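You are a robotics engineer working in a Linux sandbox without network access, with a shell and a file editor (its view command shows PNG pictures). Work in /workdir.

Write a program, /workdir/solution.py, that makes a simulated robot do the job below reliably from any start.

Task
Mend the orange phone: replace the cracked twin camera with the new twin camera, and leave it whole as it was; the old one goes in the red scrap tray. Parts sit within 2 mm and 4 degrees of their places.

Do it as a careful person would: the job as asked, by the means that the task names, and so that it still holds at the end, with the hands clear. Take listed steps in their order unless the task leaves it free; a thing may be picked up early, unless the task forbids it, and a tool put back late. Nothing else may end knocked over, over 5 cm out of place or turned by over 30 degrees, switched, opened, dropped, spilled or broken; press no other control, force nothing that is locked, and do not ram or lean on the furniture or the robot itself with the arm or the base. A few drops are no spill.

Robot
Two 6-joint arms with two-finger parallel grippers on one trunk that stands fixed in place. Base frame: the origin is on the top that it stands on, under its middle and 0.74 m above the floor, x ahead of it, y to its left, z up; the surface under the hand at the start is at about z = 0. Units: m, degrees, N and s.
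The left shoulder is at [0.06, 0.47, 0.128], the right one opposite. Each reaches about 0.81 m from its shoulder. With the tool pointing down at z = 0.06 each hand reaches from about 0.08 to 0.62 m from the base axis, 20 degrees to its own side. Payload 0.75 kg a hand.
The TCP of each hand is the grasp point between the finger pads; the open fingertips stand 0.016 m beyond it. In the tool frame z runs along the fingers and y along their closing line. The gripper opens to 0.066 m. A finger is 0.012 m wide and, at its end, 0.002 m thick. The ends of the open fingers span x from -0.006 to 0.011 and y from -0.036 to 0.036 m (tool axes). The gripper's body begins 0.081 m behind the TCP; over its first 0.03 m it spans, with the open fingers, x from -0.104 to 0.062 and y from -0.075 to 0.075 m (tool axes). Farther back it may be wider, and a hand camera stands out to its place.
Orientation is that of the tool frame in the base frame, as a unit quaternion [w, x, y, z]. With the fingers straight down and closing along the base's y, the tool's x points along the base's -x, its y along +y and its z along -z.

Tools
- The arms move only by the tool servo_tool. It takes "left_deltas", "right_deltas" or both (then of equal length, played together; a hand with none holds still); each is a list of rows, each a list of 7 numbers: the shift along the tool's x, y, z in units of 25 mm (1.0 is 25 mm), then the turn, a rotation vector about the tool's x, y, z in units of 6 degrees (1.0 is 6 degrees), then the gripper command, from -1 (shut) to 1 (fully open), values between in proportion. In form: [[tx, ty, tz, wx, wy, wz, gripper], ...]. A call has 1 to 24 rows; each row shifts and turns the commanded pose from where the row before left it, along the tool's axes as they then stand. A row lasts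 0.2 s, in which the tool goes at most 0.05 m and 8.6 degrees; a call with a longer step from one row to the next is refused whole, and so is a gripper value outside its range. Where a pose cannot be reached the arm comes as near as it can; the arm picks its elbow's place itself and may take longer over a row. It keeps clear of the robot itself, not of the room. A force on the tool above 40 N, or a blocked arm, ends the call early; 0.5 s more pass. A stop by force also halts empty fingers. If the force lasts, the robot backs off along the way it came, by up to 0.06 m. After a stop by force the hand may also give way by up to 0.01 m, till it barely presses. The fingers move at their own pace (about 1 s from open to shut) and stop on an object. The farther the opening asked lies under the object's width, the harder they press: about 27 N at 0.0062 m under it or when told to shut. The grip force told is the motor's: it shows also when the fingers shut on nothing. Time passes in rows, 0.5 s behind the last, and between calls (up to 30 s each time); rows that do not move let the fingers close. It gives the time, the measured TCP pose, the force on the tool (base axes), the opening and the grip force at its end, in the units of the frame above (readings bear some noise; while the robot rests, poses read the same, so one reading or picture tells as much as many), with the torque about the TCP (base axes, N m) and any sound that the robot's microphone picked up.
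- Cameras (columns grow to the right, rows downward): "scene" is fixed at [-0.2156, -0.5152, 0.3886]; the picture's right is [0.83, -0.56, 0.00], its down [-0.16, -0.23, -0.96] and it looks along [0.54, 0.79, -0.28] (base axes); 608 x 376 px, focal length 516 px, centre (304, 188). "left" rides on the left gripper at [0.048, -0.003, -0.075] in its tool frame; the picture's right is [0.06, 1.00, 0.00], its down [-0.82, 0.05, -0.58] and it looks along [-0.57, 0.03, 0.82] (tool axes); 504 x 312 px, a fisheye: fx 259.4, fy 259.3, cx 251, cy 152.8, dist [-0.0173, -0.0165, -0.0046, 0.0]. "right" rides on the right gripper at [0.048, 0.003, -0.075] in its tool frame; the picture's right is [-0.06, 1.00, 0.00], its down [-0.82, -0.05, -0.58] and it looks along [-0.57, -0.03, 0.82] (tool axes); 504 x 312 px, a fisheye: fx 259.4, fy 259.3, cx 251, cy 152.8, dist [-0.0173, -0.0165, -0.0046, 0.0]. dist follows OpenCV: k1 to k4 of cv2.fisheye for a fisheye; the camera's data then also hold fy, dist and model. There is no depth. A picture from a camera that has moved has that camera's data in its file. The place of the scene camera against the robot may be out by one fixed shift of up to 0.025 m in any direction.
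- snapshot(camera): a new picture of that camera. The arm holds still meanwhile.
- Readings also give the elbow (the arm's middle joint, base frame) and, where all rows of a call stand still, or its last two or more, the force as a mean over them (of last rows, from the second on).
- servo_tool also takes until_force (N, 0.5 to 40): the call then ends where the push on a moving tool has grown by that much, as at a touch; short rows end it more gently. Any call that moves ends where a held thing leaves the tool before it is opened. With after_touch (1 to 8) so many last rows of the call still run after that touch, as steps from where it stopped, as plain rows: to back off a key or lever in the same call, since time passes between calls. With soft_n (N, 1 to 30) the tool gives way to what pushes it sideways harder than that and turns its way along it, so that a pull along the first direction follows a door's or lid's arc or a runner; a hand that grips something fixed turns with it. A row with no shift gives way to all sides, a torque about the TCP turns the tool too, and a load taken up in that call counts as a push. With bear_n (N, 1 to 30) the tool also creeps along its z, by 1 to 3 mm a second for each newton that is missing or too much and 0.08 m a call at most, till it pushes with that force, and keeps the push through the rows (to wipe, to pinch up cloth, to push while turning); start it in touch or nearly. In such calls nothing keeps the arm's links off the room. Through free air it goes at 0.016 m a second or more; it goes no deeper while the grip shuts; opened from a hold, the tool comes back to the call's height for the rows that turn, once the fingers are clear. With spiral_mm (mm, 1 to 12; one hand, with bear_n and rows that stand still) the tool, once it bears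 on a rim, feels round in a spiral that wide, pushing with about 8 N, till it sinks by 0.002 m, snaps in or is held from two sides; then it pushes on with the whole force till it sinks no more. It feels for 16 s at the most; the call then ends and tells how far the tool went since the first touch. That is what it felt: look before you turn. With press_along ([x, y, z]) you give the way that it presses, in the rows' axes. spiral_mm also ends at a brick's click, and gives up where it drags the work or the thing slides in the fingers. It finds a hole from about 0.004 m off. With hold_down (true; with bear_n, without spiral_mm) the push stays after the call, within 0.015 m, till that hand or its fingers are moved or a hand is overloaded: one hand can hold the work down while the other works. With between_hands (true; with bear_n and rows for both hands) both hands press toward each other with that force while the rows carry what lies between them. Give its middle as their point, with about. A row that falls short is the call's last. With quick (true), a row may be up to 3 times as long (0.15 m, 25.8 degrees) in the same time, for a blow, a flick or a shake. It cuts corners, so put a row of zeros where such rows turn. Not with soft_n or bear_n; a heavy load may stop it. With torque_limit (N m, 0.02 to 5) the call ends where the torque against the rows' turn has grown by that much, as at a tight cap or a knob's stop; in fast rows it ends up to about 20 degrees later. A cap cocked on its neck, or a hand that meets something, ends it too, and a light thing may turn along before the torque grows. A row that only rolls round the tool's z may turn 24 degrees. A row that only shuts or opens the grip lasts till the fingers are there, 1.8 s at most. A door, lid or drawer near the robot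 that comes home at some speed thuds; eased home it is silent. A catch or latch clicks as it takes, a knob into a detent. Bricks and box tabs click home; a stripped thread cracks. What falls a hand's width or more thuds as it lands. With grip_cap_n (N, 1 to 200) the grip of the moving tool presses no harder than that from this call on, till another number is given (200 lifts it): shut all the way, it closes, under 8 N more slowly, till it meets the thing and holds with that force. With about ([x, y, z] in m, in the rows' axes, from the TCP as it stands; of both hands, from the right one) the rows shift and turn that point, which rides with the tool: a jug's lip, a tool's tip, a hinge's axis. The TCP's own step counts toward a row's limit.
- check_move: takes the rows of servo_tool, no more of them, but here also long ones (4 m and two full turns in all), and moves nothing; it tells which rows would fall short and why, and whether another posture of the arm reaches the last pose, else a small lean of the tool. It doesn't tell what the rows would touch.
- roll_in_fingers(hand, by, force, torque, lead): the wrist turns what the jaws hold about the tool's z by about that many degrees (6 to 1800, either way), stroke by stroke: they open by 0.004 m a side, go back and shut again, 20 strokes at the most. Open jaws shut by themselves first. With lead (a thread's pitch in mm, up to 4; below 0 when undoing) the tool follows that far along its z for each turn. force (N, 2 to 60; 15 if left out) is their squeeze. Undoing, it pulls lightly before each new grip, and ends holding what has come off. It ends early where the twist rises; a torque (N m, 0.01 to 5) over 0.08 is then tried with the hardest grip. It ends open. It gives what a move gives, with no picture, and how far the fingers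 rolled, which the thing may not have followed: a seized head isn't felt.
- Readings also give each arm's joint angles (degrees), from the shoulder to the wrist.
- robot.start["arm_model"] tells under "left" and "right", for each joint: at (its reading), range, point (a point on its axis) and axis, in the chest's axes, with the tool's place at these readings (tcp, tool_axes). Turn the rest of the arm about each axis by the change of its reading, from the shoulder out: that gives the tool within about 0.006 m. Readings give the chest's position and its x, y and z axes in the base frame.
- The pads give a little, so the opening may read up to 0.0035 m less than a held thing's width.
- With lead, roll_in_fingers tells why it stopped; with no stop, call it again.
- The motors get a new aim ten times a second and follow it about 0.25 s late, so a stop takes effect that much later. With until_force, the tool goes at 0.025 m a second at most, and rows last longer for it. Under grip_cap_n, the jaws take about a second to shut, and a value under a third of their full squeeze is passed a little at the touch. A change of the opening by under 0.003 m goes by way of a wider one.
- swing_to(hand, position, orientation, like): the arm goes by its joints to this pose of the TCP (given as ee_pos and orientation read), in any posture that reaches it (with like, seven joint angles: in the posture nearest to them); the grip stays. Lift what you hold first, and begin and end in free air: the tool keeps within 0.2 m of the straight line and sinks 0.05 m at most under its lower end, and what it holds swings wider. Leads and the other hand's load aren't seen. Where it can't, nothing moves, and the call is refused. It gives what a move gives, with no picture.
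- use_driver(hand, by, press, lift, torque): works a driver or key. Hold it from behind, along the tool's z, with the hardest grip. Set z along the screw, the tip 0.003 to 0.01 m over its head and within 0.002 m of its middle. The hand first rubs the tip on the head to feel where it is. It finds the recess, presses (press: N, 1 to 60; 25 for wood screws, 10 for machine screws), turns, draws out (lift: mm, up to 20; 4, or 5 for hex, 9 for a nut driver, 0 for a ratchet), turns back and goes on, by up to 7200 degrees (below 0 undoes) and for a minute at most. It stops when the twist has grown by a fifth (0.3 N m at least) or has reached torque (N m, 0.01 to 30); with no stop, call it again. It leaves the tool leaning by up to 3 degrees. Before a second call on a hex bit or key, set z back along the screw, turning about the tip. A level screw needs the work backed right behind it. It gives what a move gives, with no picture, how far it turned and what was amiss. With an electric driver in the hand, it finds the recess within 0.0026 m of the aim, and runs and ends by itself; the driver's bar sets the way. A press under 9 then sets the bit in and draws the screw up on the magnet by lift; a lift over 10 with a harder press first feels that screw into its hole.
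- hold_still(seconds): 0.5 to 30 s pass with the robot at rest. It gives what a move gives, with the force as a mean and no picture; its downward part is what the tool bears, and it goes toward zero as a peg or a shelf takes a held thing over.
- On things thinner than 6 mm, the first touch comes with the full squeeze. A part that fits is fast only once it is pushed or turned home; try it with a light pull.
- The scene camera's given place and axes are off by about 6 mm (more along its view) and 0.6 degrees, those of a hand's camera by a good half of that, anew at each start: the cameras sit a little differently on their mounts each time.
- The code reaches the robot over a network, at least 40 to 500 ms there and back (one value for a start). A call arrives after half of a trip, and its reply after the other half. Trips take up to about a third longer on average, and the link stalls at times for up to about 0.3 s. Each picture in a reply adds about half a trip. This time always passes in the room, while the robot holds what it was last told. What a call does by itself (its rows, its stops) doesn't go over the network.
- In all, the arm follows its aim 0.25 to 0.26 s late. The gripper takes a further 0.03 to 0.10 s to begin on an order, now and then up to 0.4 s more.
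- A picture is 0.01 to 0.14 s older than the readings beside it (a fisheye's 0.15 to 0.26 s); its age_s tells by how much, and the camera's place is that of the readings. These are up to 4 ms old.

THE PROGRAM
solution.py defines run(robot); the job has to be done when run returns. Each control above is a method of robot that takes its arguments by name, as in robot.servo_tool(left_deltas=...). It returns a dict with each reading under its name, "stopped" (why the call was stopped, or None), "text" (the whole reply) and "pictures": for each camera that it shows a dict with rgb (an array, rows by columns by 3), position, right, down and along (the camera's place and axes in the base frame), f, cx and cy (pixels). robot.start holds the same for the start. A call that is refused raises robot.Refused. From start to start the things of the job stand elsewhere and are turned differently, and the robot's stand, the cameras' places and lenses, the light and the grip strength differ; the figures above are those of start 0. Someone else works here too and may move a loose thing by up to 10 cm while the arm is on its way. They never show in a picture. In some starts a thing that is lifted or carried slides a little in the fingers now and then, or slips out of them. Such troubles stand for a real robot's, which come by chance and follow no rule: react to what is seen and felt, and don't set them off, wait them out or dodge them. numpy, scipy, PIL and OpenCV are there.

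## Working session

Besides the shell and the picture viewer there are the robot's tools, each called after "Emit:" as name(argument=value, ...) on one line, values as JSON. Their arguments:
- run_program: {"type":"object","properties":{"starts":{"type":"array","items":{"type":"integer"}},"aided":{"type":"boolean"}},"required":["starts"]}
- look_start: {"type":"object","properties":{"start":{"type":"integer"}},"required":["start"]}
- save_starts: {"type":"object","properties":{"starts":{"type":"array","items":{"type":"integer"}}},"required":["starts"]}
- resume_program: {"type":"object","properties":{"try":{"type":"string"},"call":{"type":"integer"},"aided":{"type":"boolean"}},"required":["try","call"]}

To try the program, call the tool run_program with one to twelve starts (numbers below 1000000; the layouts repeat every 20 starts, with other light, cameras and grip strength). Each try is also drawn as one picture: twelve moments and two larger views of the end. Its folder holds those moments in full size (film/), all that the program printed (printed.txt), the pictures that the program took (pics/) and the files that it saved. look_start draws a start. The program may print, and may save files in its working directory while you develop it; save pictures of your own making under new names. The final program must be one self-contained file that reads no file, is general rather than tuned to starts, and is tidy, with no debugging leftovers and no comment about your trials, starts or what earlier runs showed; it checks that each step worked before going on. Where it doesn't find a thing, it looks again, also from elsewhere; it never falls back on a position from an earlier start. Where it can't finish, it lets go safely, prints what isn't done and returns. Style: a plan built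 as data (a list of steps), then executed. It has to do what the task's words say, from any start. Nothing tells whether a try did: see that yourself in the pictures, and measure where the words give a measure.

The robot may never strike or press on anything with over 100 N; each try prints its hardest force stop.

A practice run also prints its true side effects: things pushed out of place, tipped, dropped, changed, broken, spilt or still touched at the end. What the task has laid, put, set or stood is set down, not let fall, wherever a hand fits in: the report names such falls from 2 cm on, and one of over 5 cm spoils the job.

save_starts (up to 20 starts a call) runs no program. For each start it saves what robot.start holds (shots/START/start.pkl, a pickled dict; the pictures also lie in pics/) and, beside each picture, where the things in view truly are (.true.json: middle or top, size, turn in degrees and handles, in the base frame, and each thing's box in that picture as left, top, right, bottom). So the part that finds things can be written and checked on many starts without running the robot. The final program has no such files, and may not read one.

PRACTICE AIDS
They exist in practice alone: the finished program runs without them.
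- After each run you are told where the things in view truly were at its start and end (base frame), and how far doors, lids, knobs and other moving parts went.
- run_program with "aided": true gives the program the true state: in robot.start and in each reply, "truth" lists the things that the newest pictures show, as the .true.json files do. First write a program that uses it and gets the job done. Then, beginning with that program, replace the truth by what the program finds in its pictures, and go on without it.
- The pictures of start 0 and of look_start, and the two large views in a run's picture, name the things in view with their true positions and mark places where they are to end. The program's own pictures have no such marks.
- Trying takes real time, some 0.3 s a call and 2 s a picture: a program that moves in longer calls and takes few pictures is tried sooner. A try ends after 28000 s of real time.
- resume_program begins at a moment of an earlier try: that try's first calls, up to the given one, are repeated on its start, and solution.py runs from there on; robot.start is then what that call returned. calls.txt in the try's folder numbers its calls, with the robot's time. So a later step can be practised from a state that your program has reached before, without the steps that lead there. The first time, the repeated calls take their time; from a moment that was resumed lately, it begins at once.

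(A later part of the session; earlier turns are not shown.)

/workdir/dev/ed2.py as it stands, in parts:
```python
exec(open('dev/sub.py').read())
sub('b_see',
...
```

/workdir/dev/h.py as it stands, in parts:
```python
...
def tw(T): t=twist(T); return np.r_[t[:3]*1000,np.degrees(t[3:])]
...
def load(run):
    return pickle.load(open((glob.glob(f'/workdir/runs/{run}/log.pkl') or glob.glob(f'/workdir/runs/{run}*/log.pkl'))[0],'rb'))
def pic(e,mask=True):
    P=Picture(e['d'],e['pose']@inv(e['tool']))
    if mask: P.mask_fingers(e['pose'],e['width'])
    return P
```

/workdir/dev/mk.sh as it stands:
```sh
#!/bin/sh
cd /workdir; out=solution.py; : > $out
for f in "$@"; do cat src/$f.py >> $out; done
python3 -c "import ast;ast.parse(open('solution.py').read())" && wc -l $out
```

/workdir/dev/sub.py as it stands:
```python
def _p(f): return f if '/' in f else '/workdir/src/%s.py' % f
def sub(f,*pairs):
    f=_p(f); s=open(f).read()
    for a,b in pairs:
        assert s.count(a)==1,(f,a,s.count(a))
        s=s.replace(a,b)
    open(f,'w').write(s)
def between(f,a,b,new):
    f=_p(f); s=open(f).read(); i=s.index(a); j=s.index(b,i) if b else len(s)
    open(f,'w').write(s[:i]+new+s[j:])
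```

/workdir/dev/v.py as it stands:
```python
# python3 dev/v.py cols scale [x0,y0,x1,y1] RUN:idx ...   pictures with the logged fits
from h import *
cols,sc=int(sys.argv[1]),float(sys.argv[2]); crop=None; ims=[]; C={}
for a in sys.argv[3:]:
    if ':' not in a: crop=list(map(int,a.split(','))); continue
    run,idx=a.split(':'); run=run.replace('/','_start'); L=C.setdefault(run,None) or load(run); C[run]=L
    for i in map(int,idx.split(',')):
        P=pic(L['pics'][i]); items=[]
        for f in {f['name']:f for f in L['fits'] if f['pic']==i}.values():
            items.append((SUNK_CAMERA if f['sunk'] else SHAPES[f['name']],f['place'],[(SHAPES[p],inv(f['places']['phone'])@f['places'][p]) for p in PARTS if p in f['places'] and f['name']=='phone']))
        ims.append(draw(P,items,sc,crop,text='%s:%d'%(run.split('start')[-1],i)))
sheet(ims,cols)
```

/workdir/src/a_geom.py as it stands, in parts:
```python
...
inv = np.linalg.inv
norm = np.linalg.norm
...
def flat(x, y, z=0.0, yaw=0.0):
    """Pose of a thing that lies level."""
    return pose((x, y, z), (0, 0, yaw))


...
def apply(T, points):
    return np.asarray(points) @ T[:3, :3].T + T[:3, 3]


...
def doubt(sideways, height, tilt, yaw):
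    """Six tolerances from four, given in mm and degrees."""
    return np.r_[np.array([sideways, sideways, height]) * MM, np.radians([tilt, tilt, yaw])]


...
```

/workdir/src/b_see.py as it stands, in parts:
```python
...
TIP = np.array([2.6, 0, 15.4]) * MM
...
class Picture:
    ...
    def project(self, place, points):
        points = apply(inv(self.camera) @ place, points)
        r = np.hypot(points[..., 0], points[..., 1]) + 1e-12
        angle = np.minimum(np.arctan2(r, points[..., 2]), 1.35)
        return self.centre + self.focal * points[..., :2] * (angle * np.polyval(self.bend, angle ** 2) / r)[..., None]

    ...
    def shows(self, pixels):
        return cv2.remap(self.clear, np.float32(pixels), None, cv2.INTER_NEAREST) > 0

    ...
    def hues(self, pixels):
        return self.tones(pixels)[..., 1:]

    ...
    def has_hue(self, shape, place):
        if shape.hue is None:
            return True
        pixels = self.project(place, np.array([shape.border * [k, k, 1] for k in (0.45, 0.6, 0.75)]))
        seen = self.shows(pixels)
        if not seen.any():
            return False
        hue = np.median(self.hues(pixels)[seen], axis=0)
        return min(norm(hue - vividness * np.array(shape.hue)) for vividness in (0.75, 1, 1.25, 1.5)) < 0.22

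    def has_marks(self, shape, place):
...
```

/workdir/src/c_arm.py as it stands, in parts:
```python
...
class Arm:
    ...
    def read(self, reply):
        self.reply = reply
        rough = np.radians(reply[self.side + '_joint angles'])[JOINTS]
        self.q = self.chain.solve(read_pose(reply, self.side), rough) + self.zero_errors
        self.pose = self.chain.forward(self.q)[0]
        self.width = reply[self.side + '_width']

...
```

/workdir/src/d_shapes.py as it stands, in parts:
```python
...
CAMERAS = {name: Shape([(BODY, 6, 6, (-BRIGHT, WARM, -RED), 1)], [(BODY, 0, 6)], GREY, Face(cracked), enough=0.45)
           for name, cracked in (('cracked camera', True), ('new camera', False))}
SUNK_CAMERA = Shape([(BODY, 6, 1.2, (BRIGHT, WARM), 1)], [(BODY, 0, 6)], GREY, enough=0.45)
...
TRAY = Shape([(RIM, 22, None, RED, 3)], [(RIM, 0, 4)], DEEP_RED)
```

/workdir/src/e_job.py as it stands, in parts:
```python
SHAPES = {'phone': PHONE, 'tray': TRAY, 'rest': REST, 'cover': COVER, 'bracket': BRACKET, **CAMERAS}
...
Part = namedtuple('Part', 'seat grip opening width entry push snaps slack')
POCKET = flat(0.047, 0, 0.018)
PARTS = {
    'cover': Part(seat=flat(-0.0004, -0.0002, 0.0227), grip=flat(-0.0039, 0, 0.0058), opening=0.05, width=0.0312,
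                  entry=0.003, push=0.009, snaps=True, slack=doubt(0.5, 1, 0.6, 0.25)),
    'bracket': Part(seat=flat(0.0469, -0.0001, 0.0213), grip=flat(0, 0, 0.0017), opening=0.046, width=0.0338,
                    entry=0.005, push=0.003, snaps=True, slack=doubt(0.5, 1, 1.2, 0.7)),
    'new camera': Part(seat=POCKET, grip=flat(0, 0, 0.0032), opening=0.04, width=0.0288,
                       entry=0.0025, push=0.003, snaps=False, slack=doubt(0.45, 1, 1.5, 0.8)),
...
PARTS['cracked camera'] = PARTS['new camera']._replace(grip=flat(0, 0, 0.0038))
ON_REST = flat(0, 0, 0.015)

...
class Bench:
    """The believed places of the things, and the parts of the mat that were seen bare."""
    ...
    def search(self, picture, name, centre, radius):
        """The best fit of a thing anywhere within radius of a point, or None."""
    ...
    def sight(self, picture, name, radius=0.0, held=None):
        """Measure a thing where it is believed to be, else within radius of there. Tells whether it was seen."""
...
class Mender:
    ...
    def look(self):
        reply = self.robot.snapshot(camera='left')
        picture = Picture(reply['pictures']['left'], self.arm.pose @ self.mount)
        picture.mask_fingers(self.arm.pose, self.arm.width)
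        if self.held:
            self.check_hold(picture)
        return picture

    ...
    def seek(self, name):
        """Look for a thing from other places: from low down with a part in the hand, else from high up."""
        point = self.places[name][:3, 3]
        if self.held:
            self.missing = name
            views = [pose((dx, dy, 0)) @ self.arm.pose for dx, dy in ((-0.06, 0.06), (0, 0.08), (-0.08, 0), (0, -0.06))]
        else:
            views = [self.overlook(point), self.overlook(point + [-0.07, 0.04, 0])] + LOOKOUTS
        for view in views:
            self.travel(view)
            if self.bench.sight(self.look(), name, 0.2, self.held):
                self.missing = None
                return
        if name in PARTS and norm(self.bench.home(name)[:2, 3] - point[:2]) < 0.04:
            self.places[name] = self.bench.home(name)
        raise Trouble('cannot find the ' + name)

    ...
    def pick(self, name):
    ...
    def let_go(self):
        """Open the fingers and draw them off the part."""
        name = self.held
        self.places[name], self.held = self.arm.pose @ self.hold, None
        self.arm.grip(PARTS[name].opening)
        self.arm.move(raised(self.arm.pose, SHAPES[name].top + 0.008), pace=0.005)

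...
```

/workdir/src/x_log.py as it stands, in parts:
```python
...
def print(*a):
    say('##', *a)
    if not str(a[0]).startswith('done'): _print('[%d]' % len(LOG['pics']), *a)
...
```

Emit:
run_program(starts=[86,87,88,89,90,92], aided=true)

```text
start 86: the program ran to its end; ended at 281 s after 214 calls; force stops 0; side effects: none; picture: runs/030_start86/film.png
truly, at the start (base frame, m): new twin camera middle [0.401, 0.312, 0.019], turned -77.0 degrees; orange phone cover middle [0.35, 0.2, 0.031], turned -90.0 degrees; cracked twin camera middle [0.397, 0.2, 0.022], turned -90.0 degrees; scrap top [0.31, 0.045, 0.004], turned -90.0 degrees; slim battery middle [0.27, -0.547, 0.018], turned -90.0 degrees; keypad phone leaflet middle [0.609, -0.42, 0.133], turned -90.0 degrees; rear parts board middle [0.35, -0.605, 0.008], turned -90.0 degrees; logic board middle [0.395, -0.282, 0.017], turned -90.0 degrees; small display middle [0.27, -0.282, 0.017], turned -90.0 degrees; camera rest middle [0.401, 0.312, 0.008], turned -77.0 degrees; front parts board middle [0.35, -0.235, 0.008], turned -90.0 degrees; front shell middle [0.395, -0.188, 0.019], turned -90.0 degrees; rubber keypad middle [0.27, -0.188, 0.017], turned -90.0 degrees; camera leaflet middle [0.588, 0.191, 0.133], turned -90.0 degrees; red scrap tray middle [0.31, 0.045, 0.011], turned -90.0 degrees
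truly, at the end (base frame, m): new twin camera middle [0.397, 0.2, 0.022], turned -90.0 degrees; camera bracket middle [0.397, 0.2, 0.024], turned -90.0 degrees; orange phone cover middle [0.35, 0.2, 0.031], turned -90.0 degrees; cracked twin camera middle [0.309, 0.046, 0.008], turned -91.0 degrees; scrap top [0.31, 0.045, 0.004], turned -90.0 degrees; red scrap tray middle [0.31, 0.045, 0.011], turned -90.0 degrees; camera rest middle [0.401, 0.312, 0.008], turned -77.0 degrees; small display middle [0.27, -0.282, 0.017], turned -90.0 degrees; logic board middle [0.395, -0.282, 0.017], turned -90.0 degrees; slim battery middle [0.27, -0.547, 0.018], turned -90.0 degrees; front parts board middle [0.35, -0.235, 0.008], turned -90.0 degrees; keypad phone leaflet middle [0.609, -0.42, 0.133], turned -90.0 degrees; rubber keypad middle [0.27, -0.188, 0.017], turned -90.0 degrees; front shell middle [0.395, -0.188, 0.019], turned -90.0 degrees; rear parts board middle [0.35, -0.605, 0.008], turned -90.0 degrees; camera leaflet middle [0.588, 0.191, 0.133], turned -90.0 degrees
test {'lay_aside bracket': 0.2928487403903528, 'seat bracket': 0.590705659421443, 'tray': 1, 'rest': 1, 'cover': 1}
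[17] take the bracket off: TEST drop of the bracket at [358.87 274.76  54.61] None
TEST false belief tray [-88.03 -35.71   0.  ]
TEST false belief rest [-58.05  75.2    0.  ]
[45] put the bracket back: TEST drop of the bracket at [386.82 233.84  54.64] None
TEST false belief cover [94.62  8.5   0.  ]
pics 67 calls 142 time 281.3

start 87: the program ran to its end; ended at 353 s after 309 calls; force stops 0; side effects: none; picture: runs/030_start87/film.png
truly, at the start (base frame, m): new twin camera middle [0.192, 0.28, 0.019], turned -109.0 degrees; orange phone cover middle [0.25, 0.1, 0.031], turned -90.0 degrees; cracked twin camera middle [0.297, 0.1, 0.022], turned -90.0 degrees; scrap top [0.21, -0.055, 0.004], turned -90.0 degrees; red scrap tray middle [0.21, -0.055, 0.011], turned -90.0 degrees; camera leaflet middle [0.508, 0.179, 0.133], turned -92.0 degrees; camera rest middle [0.192, 0.28, 0.008], turned -109.0 degrees; front shell middle [0.295, -0.288, 0.019], turned -90.0 degrees; rubber keypad middle [0.17, -0.288, 0.017], turned -90.0 degrees; front parts board middle [0.25, -0.335, 0.008], turned -90.0 degrees; logic board middle [0.295, -0.382, 0.017], turned -90.0 degrees
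truly, at the end (base frame, m): new twin camera middle [0.297, 0.1, 0.022], turned -90.0 degrees; camera bracket middle [0.297, 0.1, 0.024], turned -91.0 degrees; orange phone cover middle [0.25, 0.1, 0.031], turned -90.0 degrees; cracked twin camera middle [0.205, -0.043, 0.008], turned -90.0 degrees; scrap top [0.21, -0.055, 0.004], turned -90.0 degrees; camera rest middle [0.192, 0.28, 0.008], turned -109.0 degrees; logic board middle [0.295, -0.382, 0.017], turned -90.0 degrees; camera leaflet middle [0.508, 0.179, 0.133], turned -92.0 degrees; front shell middle [0.295, -0.288, 0.019], turned -90.0 degrees; front parts board middle [0.25, -0.335, 0.008], turned -90.0 degrees; keypad phone leaflet middle [0.509, -0.52, 0.133], turned -90.0 degrees; small display middle [0.17, -0.382, 0.017], turned -90.0 degrees; rubber keypad middle [0.17, -0.288, 0.017], turned -90.0 degrees; red scrap tray middle [0.21, -0.055, 0.011], turned -90.0 degrees; slim battery middle [0.17, -0.647, 0.018], turned -90.0 degrees; rear parts board middle [0.25, -0.705, 0.008], turned -90.0 degrees
test {'lay_aside bracket': 0.35208012697807467, 'seat bracket': 0.6602533460885981, 'tray': 1, 'rest': 1, 'cover': 1}
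[19] take the bracket off: TEST drop of the bracket at [201.71 127.67  53.66] None
TEST false belief tray [-41.5   85.46   0.  ]
TEST false belief rest [-65.39 -68.91   0.  ]
[55] put the bracket back: TEST drop of the bracket at [266.3  101.74  53.98] None
TEST false belief cover [-25.52 -91.51   0.  ]
pics 79 calls 225 time 352.7

start 88: the program ran to its end; ended at 359 s after 257 calls; force stops 0; side effects: none; picture: runs/030_start88/film.png
truly, at the start (base frame, m): new twin camera middle [0.28, 0.216, 0.019], turned -115.0 degrees; orange phone cover middle [0.35, 0.1, 0.031], turned -90.0 degrees; cracked twin camera middle [0.397, 0.1, 0.022], turned -90.0 degrees; scrap top [0.31, -0.055, 0.004], turned -90.0 degrees; red scrap tray middle [0.31, -0.055, 0.011], turned -90.0 degrees; camera rest middle [0.28, 0.216, 0.008], turned -115.0 degrees; camera leaflet middle [0.596, 0.125, 0.133], turned -86.0 degrees; rubber keypad middle [0.27, -0.288, 0.017], turned -90.0 degrees; front shell middle [0.395, -0.288, 0.019], turned -90.0 degrees; front parts board middle [0.35, -0.335, 0.008], turned -90.0 degrees; small display middle [0.27, -0.382, 0.017], turned -90.0 degrees; logic board middle [0.395, -0.382, 0.017], turned -90.0 degrees
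truly, at the end (base frame, m): new twin camera middle [0.397, 0.1, 0.022], turned -90.0 degrees; camera bracket middle [0.397, 0.1, 0.024], turned -90.0 degrees; orange phone cover middle [0.35, 0.1, 0.031], turned -90.0 degrees; cracked twin camera middle [0.304, -0.039, 0.008], turned -90.0 degrees; scrap top [0.31, -0.055, 0.004], turned -90.0 degrees; camera rest middle [0.28, 0.216, 0.008], turned -115.0 degrees; small display middle [0.27, -0.382, 0.017], turned -90.0 degrees; logic board middle [0.395, -0.382, 0.017], turned -90.0 degrees; front parts board middle [0.35, -0.335, 0.008], turned -90.0 degrees; rubber keypad middle [0.27, -0.288, 0.017], turned -90.0 degrees; front shell middle [0.395, -0.288, 0.019], turned -90.0 degrees; red scrap tray middle [0.31, -0.055, 0.011], turned -90.0 degrees; keypad phone leaflet middle [0.609, -0.52, 0.133], turned -90.0 degrees; slim battery middle [0.27, -0.647, 0.018], turned -90.0 degrees; camera leaflet middle [0.596, 0.125, 0.133], turned -86.0 degrees; rear parts board middle [0.35, -0.705, 0.008], turned -90.0 degrees
test {'lay_aside bracket': 0.9884741451586886, 'seat bracket': 0.8534798756088718, 'tray': 1, 'rest': 1, 'cover': 1}
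[17] take the bracket off: TEST drop of the bracket at [381.9  243.86  54.1 ] None
[21] put the cracked camera in the scrap tray: the fingers read 34.0 mm on the cracked camera
TEST false belief tray [47.92 82.03  0.  ]
TEST false belief rest [ 77.62 -54.77   0.  ]
[39] put the new camera in: the new camera lies 2.4 mm beside and 2.4 mm above its seat
[55] put the bracket back: TEST drop of the bracket at [398.37  99.64  52.43] None
TEST false belief cover [-17.94 -93.29   0.  ]
pics 76 calls 176 time 358.9

start 89: the program ran to its end; ended at 293 s after 206 calls; force stops 0; side effects: none; picture: runs/030_start89/film.png
truly, at the start (base frame, m): new twin camera middle [0.175, 0.178, 0.019], turned -81.0 degrees; orange phone cover middle [0.35, 0.1, 0.031], turned -90.0 degrees; cracked twin camera middle [0.397, 0.1, 0.022], turned -90.0 degrees; scrap top [0.31, -0.055, 0.004], turned -90.0 degrees; red scrap tray middle [0.31, -0.055, 0.011], turned -90.0 degrees; camera leaflet middle [0.574, 0.197, 0.133], turned -89.0 degrees; camera rest middle [0.175, 0.178, 0.008], turned -81.0 degrees; rubber keypad middle [0.27, -0.288, 0.017], turned -90.0 degrees; front shell middle [0.395, -0.288, 0.019], turned -90.0 degrees; front parts board middle [0.35, -0.335, 0.008], turned -90.0 degrees; small display middle [0.27, -0.382, 0.017], turned -90.0 degrees; logic board middle [0.395, -0.382, 0.017], turned -90.0 degrees
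truly, at the end (base frame, m): new twin camera middle [0.397, 0.1, 0.022], turned -90.0 degrees; camera bracket middle [0.397, 0.1, 0.024], turned -90.0 degrees; orange phone cover middle [0.35, 0.1, 0.031], turned -90.0 degrees; cracked twin camera middle [0.302, -0.037, 0.008], turned -90.0 degrees; scrap top [0.31, -0.055, 0.004], turned -90.0 degrees; camera rest middle [0.175, 0.178, 0.008], turned -81.0 degrees; small display middle [0.27, -0.382, 0.017], turned -90.0 degrees; logic board middle [0.395, -0.382, 0.017], turned -90.0 degrees; front parts board middle [0.35, -0.335, 0.008], turned -90.0 degrees; rubber keypad middle [0.27, -0.288, 0.017], turned -90.0 degrees; front shell middle [0.395, -0.288, 0.019], turned -90.0 degrees; camera leaflet middle [0.574, 0.197, 0.133], turned -89.0 degrees; red scrap tray middle [0.31, -0.055, 0.011], turned -90.0 degrees; keypad phone leaflet middle [0.609, -0.52, 0.133], turned -90.0 degrees; slim battery middle [0.27, -0.647, 0.018], turned -90.0 degrees; rear parts board middle [0.35, -0.705, 0.008], turned -90.0 degrees
test {'lay_aside bracket': 0.6345799297561514, 'seat bracket': 0.2388263391075745, 'tray': 1, 'rest': 1, 'cover': 1}
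[17] take the bracket off: TEST drop of the bracket at [240.94  80.6   52.71] None
TEST false belief tray [-94.54  -9.29   0.  ]
TEST false belief rest [-90.31 -29.49   0.  ]
[45] put the bracket back: TEST drop of the bracket at [293.91  82.48  54.88] None
TEST false belief cover [ 52.35 -79.27   0.  ]
pics 72 calls 129 time 293.3

start 90: the program ran to its end; ended at 262 s after 195 calls; force stops 0; side effects: none; picture: runs/030_start90/film.png
truly, at the start (base frame, m): new twin camera middle [0.097, 0.201, 0.019], turned -121.0 degrees; camera bracket middle [0.297, 0.15, 0.024], turned -90.0 degrees; orange phone cover middle [0.25, 0.15, 0.031], turned -90.0 degrees; cracked twin camera middle [0.297, 0.15, 0.022], turned -90.0 degrees; scrap top [0.21, -0.005, 0.004], turned -90.0 degrees; red scrap tray middle [0.21, -0.005, 0.011], turned -90.0 degrees; camera leaflet middle [0.482, 0.162, 0.133], turned -78.0 degrees; front shell middle [0.295, -0.238, 0.019], turned -90.0 degrees; rubber keypad middle [0.17, -0.238, 0.017], turned -90.0 degrees; camera rest middle [0.097, 0.201, 0.008], turned -121.0 degrees; front parts board middle [0.25, -0.285, 0.008], turned -90.0 degrees; logic board middle [0.295, -0.332, 0.017], turned -90.0 degrees; small display middle [0.17, -0.332, 0.017], turned -90.0 degrees
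truly, at the end (base frame, m): new twin camera middle [0.297, 0.15, 0.022], turned -90.0 degrees; camera bracket middle [0.297, 0.15, 0.024], turned -90.0 degrees; orange phone cover middle [0.25, 0.15, 0.031], turned -90.0 degrees; cracked twin camera middle [0.21, -0.006, 0.008], turned -90.0 degrees; scrap top [0.21, -0.007, 0.004], turned -90.0 degrees; camera leaflet middle [0.482, 0.162, 0.133], turned -78.0 degrees; logic board middle [0.295, -0.332, 0.017], turned -90.0 degrees; keypad phone leaflet middle [0.509, -0.47, 0.133], turned -90.0 degrees; camera rest middle [0.097, 0.201, 0.008], turned -121.0 degrees; front parts board middle [0.25, -0.285, 0.008], turned -90.0 degrees; red scrap tray middle [0.21, -0.007, 0.011], turned -90.0 degrees; front shell middle [0.295, -0.238, 0.019], turned -90.0 degrees; small display middle [0.17, -0.332, 0.017], turned -90.0 degrees; rubber keypad middle [0.17, -0.238, 0.017], turned -90.0 degrees; slim battery middle [0.17, -0.597, 0.018], turned -90.0 degrees; rear parts board middle [0.25, -0.655, 0.008], turned -90.0 degrees
test {'lay_aside bracket': 0.09464478274044, 'seat bracket': 0.9122971933579556, 'tray': 1, 'rest': 1, 'cover': 1}
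[17] take the bracket off: TEST drop of the bracket at [304.68 102.    53.62] None
TEST false belief tray [-58.1  -75.16   0.  ]
TEST false belief rest [ 30.83 -89.86   0.  ]
[45] put the bracket back: TEST drop of the bracket at [303.31 152.37  57.15] None
TEST false belief cover [-17.64 -93.35   0.  ]
pics 65 calls 125 time 262.3

start 92: the program ran to its end; ended at 409 s after 303 calls; force stops 0; side effects: none; picture: runs/030_start92/film.png
truly, at the start (base frame, m): new twin camera middle [0.288, 0.256, 0.019], turned -92.0 degrees; orange phone cover middle [0.3, 0.1, 0.031], turned -90.0 degrees; cracked twin camera middle [0.347, 0.1, 0.022], turned -90.0 degrees; scrap top [0.26, -0.055, 0.004], turned -90.0 degrees; red scrap tray middle [0.26, -0.055, 0.011], turned -90.0 degrees; camera leaflet middle [0.496, 0.037, 0.133], turned -88.0 degrees; front shell middle [0.345, -0.288, 0.019], turned -90.0 degrees; camera rest middle [0.288, 0.256, 0.008], turned -92.0 degrees; rubber keypad middle [0.22, -0.288, 0.017], turned -90.0 degrees; front parts board middle [0.3, -0.335, 0.008], turned -90.0 degrees; logic board middle [0.345, -0.382, 0.017], turned -90.0 degrees; small display middle [0.22, -0.382, 0.017], turned -90.0 degrees
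truly, at the end (base frame, m): new twin camera middle [0.347, 0.1, 0.022], turned -90.0 degrees; camera bracket middle [0.347, 0.1, 0.024], turned -90.0 degrees; orange phone cover middle [0.3, 0.1, 0.031], turned -90.0 degrees; cracked twin camera middle [0.252, -0.037, 0.008], turned -90.0 degrees; scrap top [0.26, -0.055, 0.004], turned -90.0 degrees; camera rest middle [0.288, 0.258, 0.008], turned -93.0 degrees; logic board middle [0.345, -0.382, 0.017], turned -90.0 degrees; front parts board middle [0.3, -0.335, 0.008], turned -90.0 degrees; small display middle [0.22, -0.382, 0.017], turned -90.0 degrees; front shell middle [0.345, -0.288, 0.019], turned -90.0 degrees; rubber keypad middle [0.22, -0.288, 0.017], turned -90.0 degrees; camera leaflet middle [0.496, 0.037, 0.133], turned -88.0 degrees; keypad phone leaflet middle [0.559, -0.52, 0.133], turned -90.0 degrees; red scrap tray middle [0.26, -0.055, 0.011], turned -90.0 degrees; slim battery middle [0.22, -0.647, 0.018], turned -90.0 degrees; rear parts board middle [0.3, -0.705, 0.008], turned -90.0 degrees
test {'lay_aside bracket': 0.753350605903643, 'seat bracket': 0.8973924870011486, 'tray': 1, 'rest': 1, 'cover': 1}
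[17] take the bracket off: TEST drop of the bracket at [192.32  65.67  52.37] None
[18] take the bracket off: the bracket lies on something else
TEST false belief tray [-74.38  59.1    0.  ]
[33] put the cracked camera in the scrap tray: cannot find the tray
[45] put the cracked camera in the scrap tray: cannot find the tray
TEST false belief rest [54.1  78.09  0.  ]
[76] put the bracket back: TEST drop of the bracket at [356.39 112.88  56.81] None
TEST false belief cover [ 2.71 94.96  0.  ]
pics 97 calls 201 time 409.4
```

```bash
cd /workdir; sed -n '/^28 /,/^52 /p' runs/030_start92/trace.txt | grep "^[0-9]\|tray" | grep -v "fit tray 0.00" | cut -c1-125; echo; sed -n '/^19 /,/^21 /p;/^3[5-9] /,/^4[01] /p' runs/030_start88/trace.txt | grep -v "fit phone" | cut -c1-135 | head -40
```

```text
28 scrap.approach.approach t=134 tips [204.81  15.87  40.39] w 28.9 Fz -1.9
    search tray None
29 scrap.approach.approach.seek t=136 tips [145.27  76.64  37.98] w 28.9 Fz -2.0
    search tray None
30 scrap.approach.approach.seek t=139 tips [206.08  95.17  41.74] w 28.9 Fz -5.9
    search tray None
31 scrap.approach.approach.seek t=142 tips [127.04  17.64  40.56] w 28.9 Fz -2.3
    search tray None
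32 scrap.approach.approach.seek t=144 tips [203.9  -45.11  39.59] w 28.9 Fz -2.4
    search tray None
## put the cracked camera in the scrap tray: cannot find the tray
33 scrap.pick.seek t=160 tips [203.58  16.48 120.4 ] w 65.6 Fz -4.4
    search tray ('0.98/52', array([189.21, 189.98,   0.91,  -0.3 ,   0.22, 152.09]))
34 scrap.pick.approach.approach t=162 tips [130.69 -23.09  52.43] w 40.0 Fz 5.0
35 scrap.pick.measure t=165 tips [129.3  -22.7   10.34] w 40.0 Fz 4.7
36 scrap.pick.measure t=171 tips [130.7  -23.4    3.77] w 40.0 Fz -2.1
37 scrap.pick.measure t=175 tips [130.83 -23.03   3.55] w 39.9 Fz -0.3
38 scrap.pick.measure t=176 tips [129.76 -23.65   3.51] w 39.9 Fz 1.4
39 scrap.pick t=180 tips [129.63 -24.21   8.4 ] w 28.8 Fz -8.9
40 scrap.approach.approach t=185 tips [190.38 189.11  42.72] w 28.8 Fz -2.8
    search tray None
41 scrap.approach.approach.seek t=188 tips [130.34 247.5   43.31] w 28.8 Fz -2.7
    search tray None
42 scrap.approach.approach.seek t=190 tips [188.81 269.04  42.58] w 28.8 Fz -2.4
    search tray None
43 scrap.approach.approach.seek t=193 tips [110.1  189.66  41.27] w 28.8 Fz -2.2
    search tray None
44 scrap.approach.approach.seek t=196 tips [190.55 130.56  42.67] w 28.8 Fz -0.9
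    search tray None
## put the cracked camera in the scrap tray: cannot find the tray
45 scrap.pick.seek t=212 tips [189.78 191.57 118.32] w 65.9 Fz -8.6
    search tray None
46 scrap.pick.seek t=214 tips [123.82 208.41 119.25] w 65.9 Fz 1.8
    search tray None
47 scrap.pick.seek t=218 tips [368.44 169.69 201.16] w 65.9 Fz -8.8
    search tray None
48 scrap.pick.seek t=221 tips [259.99 198.97 200.22] w 65.9 Fz 4.9
    search tray None
49 scrap.pick.seek t=223 tips [148.8  170.33 201.45] w 65.9 Fz 5.2
    search tray None
50 scrap.pick.seek t=226 tips [279.55  30.02 201.61] w 65.9 Fz -11.1
    search tray None
51 scrap.pick.seek t=230 tips [330.71 329.61 199.44] w 65.9 Fz 3.5
    search tray ('0.76/48', array([278.44,  -8.79,  -1.28,   0.43,  -0.5 ,   1.32]))
52 scrap.pick.approach.approach t=233 tips [264.79 206.84  52.12] w 40.0 Fz 5.9

19 scrap.pick.measure t=111 tips [395.83  96.69  30.36] w 39.8 Fz 5.1
    fit cracked camera 0.68/60 [-0.28  0.06 -0.03 -0.02  0.    0.06] home [-0.28  0.06 -0.03 -0.02  0.    0.06]
  settle True 2
20 scrap.pick.measure t=115 tips [395.45  97.12  22.78] w 39.8 Fz 0.2
    fit cracked camera 0.70/62 [-0.31  0.03 -0.   -0.02  0.    0.34] home [-0.31  0.03 -0.   -0.02  0.    0.34]
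## put the cracked camera in the scrap tray: the fingers read 34.0 mm on the cracked camera
21 scrap.pick.approach.approach t=122 tips [396.99  96.05  54.21] w 39.8 Fz 0.1
35 seat.line_up.measure t=206 tips [396.2   97.3   27.61] w 28.8 Fz 3.9
    truth new twin camera [397, 100, 27] -90.0 1
    fit new camera 0.71/40 [ 0.08  0.01 -0.23 -0.01  0.02  0.02] home [ 0.43 -0.08  5.55  0.1   0.12 -0.05]
  settle True 11
36 seat.line_up.measure t=218 tips [396.37  97.46  25.71] w 28.8 Fz 0.3
    truth new twin camera [397, 100, 26] -90.0 0
    fit new camera 0.71/40 [ 0.02  0.01  0.02 -0.01  0.    0.02] home [ 0.74  0.11  3.73  0.06  0.13 -0.01]
37 seat.press_home.measure t=220 tips [395.68  97.97  22.84] w 28.7 Fz 5.4
    truth new twin camera [397, 100, 23] -90.0 1
    fit new camera 0.64/35 [-0.01  0.    0.04 -0.   -0.    0.01] home [-0.07  0.5   1.23  0.51  0.49  0.05]
38 seat.measure t=224 tips [396.66 103.35  36.14] w 39.8 Fz -7.9
    truth new twin camera [397, 102, 23] -90.0 5
    fit new camera 0.41/35 [-0.22  0.12 -0.    0.01 -0.   -0.72] home [-0.22  0.12 -0.    0.01 -0.   -0.72]
    fit new camera 0.69/0 face [395.75  98.65  21.9    0.     0.   174.52]
## put the new camera in: the new camera lies 2.4 mm beside and 2.4 mm above its seat
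39 seat.pick.approach.approach t=229 tips [395.62  99.2   51.88] w 40.0 Fz -0.4
    fit new camera 0.52/46 [-0.3   0.24 -0.    0.   -0.   -0.3 ] home [-0.3   0.24 -0.    0.   -0.   -0.3 ]
  settle True 0
40 seat.pick.measure t=232 tips [395.17  98.6   29.29] w 40.0 Fz 5.2
```

```bash
cd /workdir/dev; python3 v.py 3 1 030/92:28,32,33,47,48,50 030/88:20,37,38
```

```text
(no output)
```

View /workdir/dev/a.png

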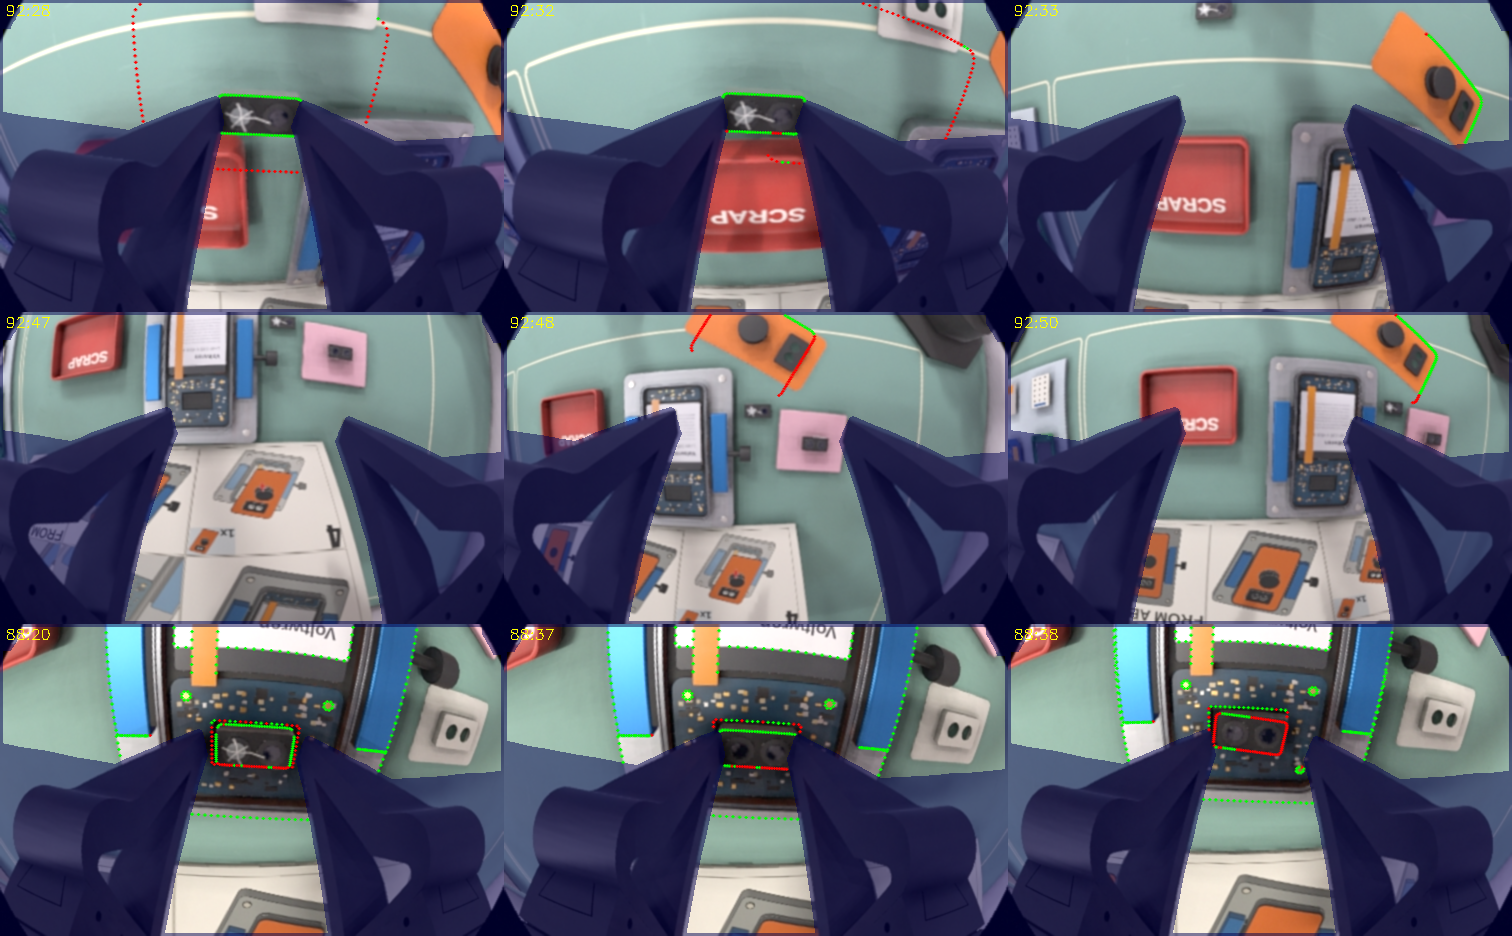

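```bash
cd /workdir/dev; cat > griph2.py <<'EOF'
from h import *
A=[];B=[]
for d in sorted(glob.glob('/workdir/runs/02[3-9]_start*')+glob.glob('/workdir/runs/03*_start*')):
    L=pickle.load(open(d+'/log.pkl','rb')); P=L['pics']; C=L['calls']; n=d[-11:-8]+'/'+d[-2:]
    for k,c in enumerate(C):
        i=c['pic']-1
        if c['by'].startswith('scrap.pick.grip'):
            pl=P[i+1]['places']['phone']; a,b=(apply(inv(pl),apply(T,TIP))*1000 for T in (P[i]['pose'],c['pose']))
            if norm(a[:2]-[47,0])<5: A.append((round(c['width']*1000,1),n,round(a[2],2),round(b[2],2),round(b[1]-a[1],2)))
        if c['by'].startswith('seat.let_go.grip') and P[i]['held']=='new camera':
            pl=P[i+1]['places']['phone']; a,b=(apply(inv(pl),apply(T,TIP))*1000 for T in (P[i]['pose'],c['pose']))
            B.append((round(abs(b[1]-a[1]),1),n,round(a[2],2),round(b[2],2),round(c['width']*1000,1)))
f=lambda r:[tuple(x if isinstance(x,str) else float(x) for x in t) for t in r]
print(len(A),'fail',f([a for a in A if a[0]>30])); print('lowest ok',f(sorted([a for a in A if a[0]<30],key=lambda a:a[3])[:6])); print('dz',np.percentile([a[3]-a[2] for a in A],[0,10,50,90,100]))
print(len(B),f(sorted(B)[-6:])); print('z at release',np.percentile([b[2] for b in B],[0,10,50,90,100]))
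L=load('030_start92'); P=pic(L['pics'][33]); pl=[x for x in L['fits'] if x['pic']==33 and x['name']=='tray'][-1]['place']
px=P.project(pl,np.array([TRAY.border*[k,k,1] for k in (.45,.6,.75)])); s=P.shows(px); print(s.mean(),np.median(P.hues(px)[s],axis=0),np.percentile(P.hues(px)[s],[25,75],axis=0))
EOF
python3 griph2.py
```

```text
48 fail [(33.9, '027/68', 21.12, 20.71, -0.24), (33.9, '029/78', 21.73, 21.13, -0.84), (34.0, '030/88', 21.31, 21.21, 0.4)]
lowest ok [(29.1, '029/74', 21.11, 21.02, 0.27), (28.8, '029/82', 21.62, 21.11, 0.07), (29.1, '027/73', 21.23, 21.14, 0.3), (28.8, '025/58', 21.5, 21.37, -0.44), (28.7, '023/50', 21.23, 21.43, -0.31), (28.9, '026/61', 21.38, 21.48, -0.19)]
dz [-0.6  -0.21  0.19  0.31  0.54]
46 [(3.1, '027/66', 21.58, 22.08, 39.9), (3.2, '029/74', 21.16, 20.86, 39.2), (3.4, '029/84', 21.65, 22.1, 40.0), (4.6, '023/50', 21.54, 22.05, 38.3), (4.7, '030/90', 21.15, 21.46, 38.5), (5.2, '030/88', 21.49, 21.63, 38.8)]
z at release [20.89 20.98 21.45 22.09 22.41]
0.9650537634408602 [ 0.52 -0.26] [[ 0.08 -0.69]
 [ 0.72 -0.02]]
```

```bash
cd /workdir/dev; cat > hue2.py <<'EOF'
from h import *
import collections
D=collections.defaultdict(list)
for d in sorted(glob.glob('/workdir/runs/02[13579]_start*')+glob.glob('/workdir/runs/03*_start*')):
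    L=pickle.load(open(d+'/log.pkl','rb')); cache={}
    for f in L['fits']:
        sh=SUNK_CAMERA if f['sunk'] else SHAPES[f['name']]
        if sh.hue is None or f['pic']<0 or f['share']<=sh.enough: continue
        if f['pic'] not in cache: cache={f['pic']:pic(L['pics'][f['pic']])}
        if f['pic']<7: continue
        P=cache[f['pic']]; px=P.project(f['place'],np.array([sh.border*[k,k,1] for k in (.45,.6,.75)])); s=P.shows(px)
        if not s.any(): continue
        H=P.hues(px)[s]; D[f['name']].append((round(float(min(np.median(norm(H-v*np.array(sh.hue),axis=-1)) for v in (.75,1,1.25,1.5))),2),d[-11:-8]+'/'+d[-2:],f['pic']))
for k,v in D.items(): print(k,len(v),np.percentile([x[0] for x in v],[50,99]),sorted(v)[-4:])
EOF
python3 hue2.py
```

```text
cover 602 [0.14 0.22] [(0.22, '029/82', 49), (0.23, '029/82', 11), (0.23, '029/82', 50), (0.24, '023/53', 60)]
bracket 701 [0.07 0.17] [(0.17, '027/72', 39), (0.17, '027/72', 40), (0.17, '027/72', 41), (0.17, '027/72', 42)]
cracked camera 292 [0.05 0.17] [(0.17, '023/51', 25), (0.17, '023/51', 28), (0.17, '023/51', 30), (0.18, '023/51', 29)]
tray 47 [0.13 0.43] [(0.18, '023/53', 30), (0.18, '027/62', 22), (0.23, '023/51', 29), (0.6, '030/92', 33)]
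rest 124 [0.04 0.14] [(0.11, '027/72', 27), (0.14, '023/51', 31), (0.14, '023/51', 32), (0.14, '023/51', 33)]
new camera 365 [0.05 0.18] [(0.18, '023/51', 34), (0.18, '023/51', 35), (0.18, '023/51', 39), (0.19, '023/51', 36)]
```

```bash
cd /workdir; python3 - <<'EOF'
exec(open('dev/sub.py').read())
sub('b_see',
("""        hue = np.median(self.hues(pixels)[seen], axis=0)
        return min(norm(hue - vividness * np.array(shape.hue)) for vividness in (0.75, 1, 1.25, 1.5)) < 0.22
""","""        misses = self.hues(pixels)[seen] - np.outer([0.75, 1, 1.25, 1.5], shape.hue)[:, None]    # pale to vivid
        return any(norm(np.median(miss, axis=0)) < 0.22 and np.median(norm(miss, axis=1)) < 0.35 for miss in misses)
"""))
between('e_job',"    'new camera': Part(seat=POCKET","ON_REST =","""    **dict.fromkeys(CAMERAS, Part(seat=flat(0.047, 0, 0.018), grip=flat(0, 0, 0.004), opening=0.04, width=0.0288,
                                  entry=0.0025, push=0.003, snaps=False, slack=doubt(0.45, 1, 1.5, 0.8))),
}
""")
sub('e_job',("POCKET = flat(0.047, 0, 0.018)\n",""),
("self.bench.sight(self.look(), name, 0.2, self.held)","self.bench.sight(self.look(), name, 0.2 if name in PARTS else 0.3, self.held)"))
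EOF
cd dev; python3 - <<'EOF'
from h import *
L=load('030_start92')
for i in (33,47,50):
    P=pic(L['pics'][i]); b=Bench(); b.places=dict(L['pics'][i]['places']); f=b.search(P,'tray',b.places['tray'][:3,3],0.3); print(i,f and (round(f.share,2),tw(f.place)))
EOF
cd ..; dev/mk.sh a_geom b_see c_arm d_shapes e_job x_log
```

```text
33 (np.float64(1.0), array([279.82, -44.52,   0.45,   0.1 ,  -0.01,   2.26]))
47 (np.float64(1.0), array([280.  , -45.75,  -1.27,   0.1 ,   0.16,   1.73]))
50 (np.float64(1.0), array([280.11, -45.64,   1.83,   0.24,  -0.39,   2.15]))
1278 solution.py
```

Emit:
run_program(starts=[88], aided=true)

```text
start 88: the program ran to its end; ended at 257 s after 183 calls; force stops 0; side effects: none; picture: runs/031_start88/film.png
truly, at the start (base frame, m): new twin camera middle [0.28, 0.216, 0.019], turned -115.0 degrees; orange phone cover middle [0.35, 0.1, 0.031], turned -90.0 degrees; cracked twin camera middle [0.397, 0.1, 0.022], turned -90.0 degrees; scrap top [0.31, -0.055, 0.004], turned -90.0 degrees; red scrap tray middle [0.31, -0.055, 0.011], turned -90.0 degrees; camera rest middle [0.28, 0.216, 0.008], turned -115.0 degrees; camera leaflet middle [0.596, 0.125, 0.133], turned -86.0 degrees; rubber keypad middle [0.27, -0.288, 0.017], turned -90.0 degrees; front shell middle [0.395, -0.288, 0.019], turned -90.0 degrees; front parts board middle [0.35, -0.335, 0.008], turned -90.0 degrees; small display middle [0.27, -0.382, 0.017], turned -90.0 degrees; logic board middle [0.395, -0.382, 0.017], turned -90.0 degrees
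truly, at the end (base frame, m): new twin camera middle [0.397, 0.1, 0.022], turned -90.0 degrees; camera bracket middle [0.397, 0.1, 0.024], turned -90.0 degrees; orange phone cover middle [0.35, 0.1, 0.031], turned -90.0 degrees; cracked twin camera middle [0.304, -0.038, 0.008], turned -90.0 degrees; scrap top [0.31, -0.055, 0.004], turned -90.0 degrees; camera rest middle [0.28, 0.216, 0.008], turned -115.0 degrees; small display middle [0.27, -0.382, 0.017], turned -90.0 degrees; logic board middle [0.395, -0.382, 0.017], turned -90.0 degrees; front parts board middle [0.35, -0.335, 0.008], turned -90.0 degrees; rubber keypad middle [0.27, -0.288, 0.017], turned -90.0 degrees; front shell middle [0.395, -0.288, 0.019], turned -90.0 degrees; red scrap tray middle [0.31, -0.055, 0.011], turned -90.0 degrees; keypad phone leaflet middle [0.609, -0.52, 0.133], turned -90.0 degrees; slim battery middle [0.27, -0.647, 0.018], turned -90.0 degrees; camera leaflet middle [0.596, 0.125, 0.133], turned -86.0 degrees; rear parts board middle [0.35, -0.705, 0.008], turned -90.0 degrees
pics 51 calls 131 time 256.5
```

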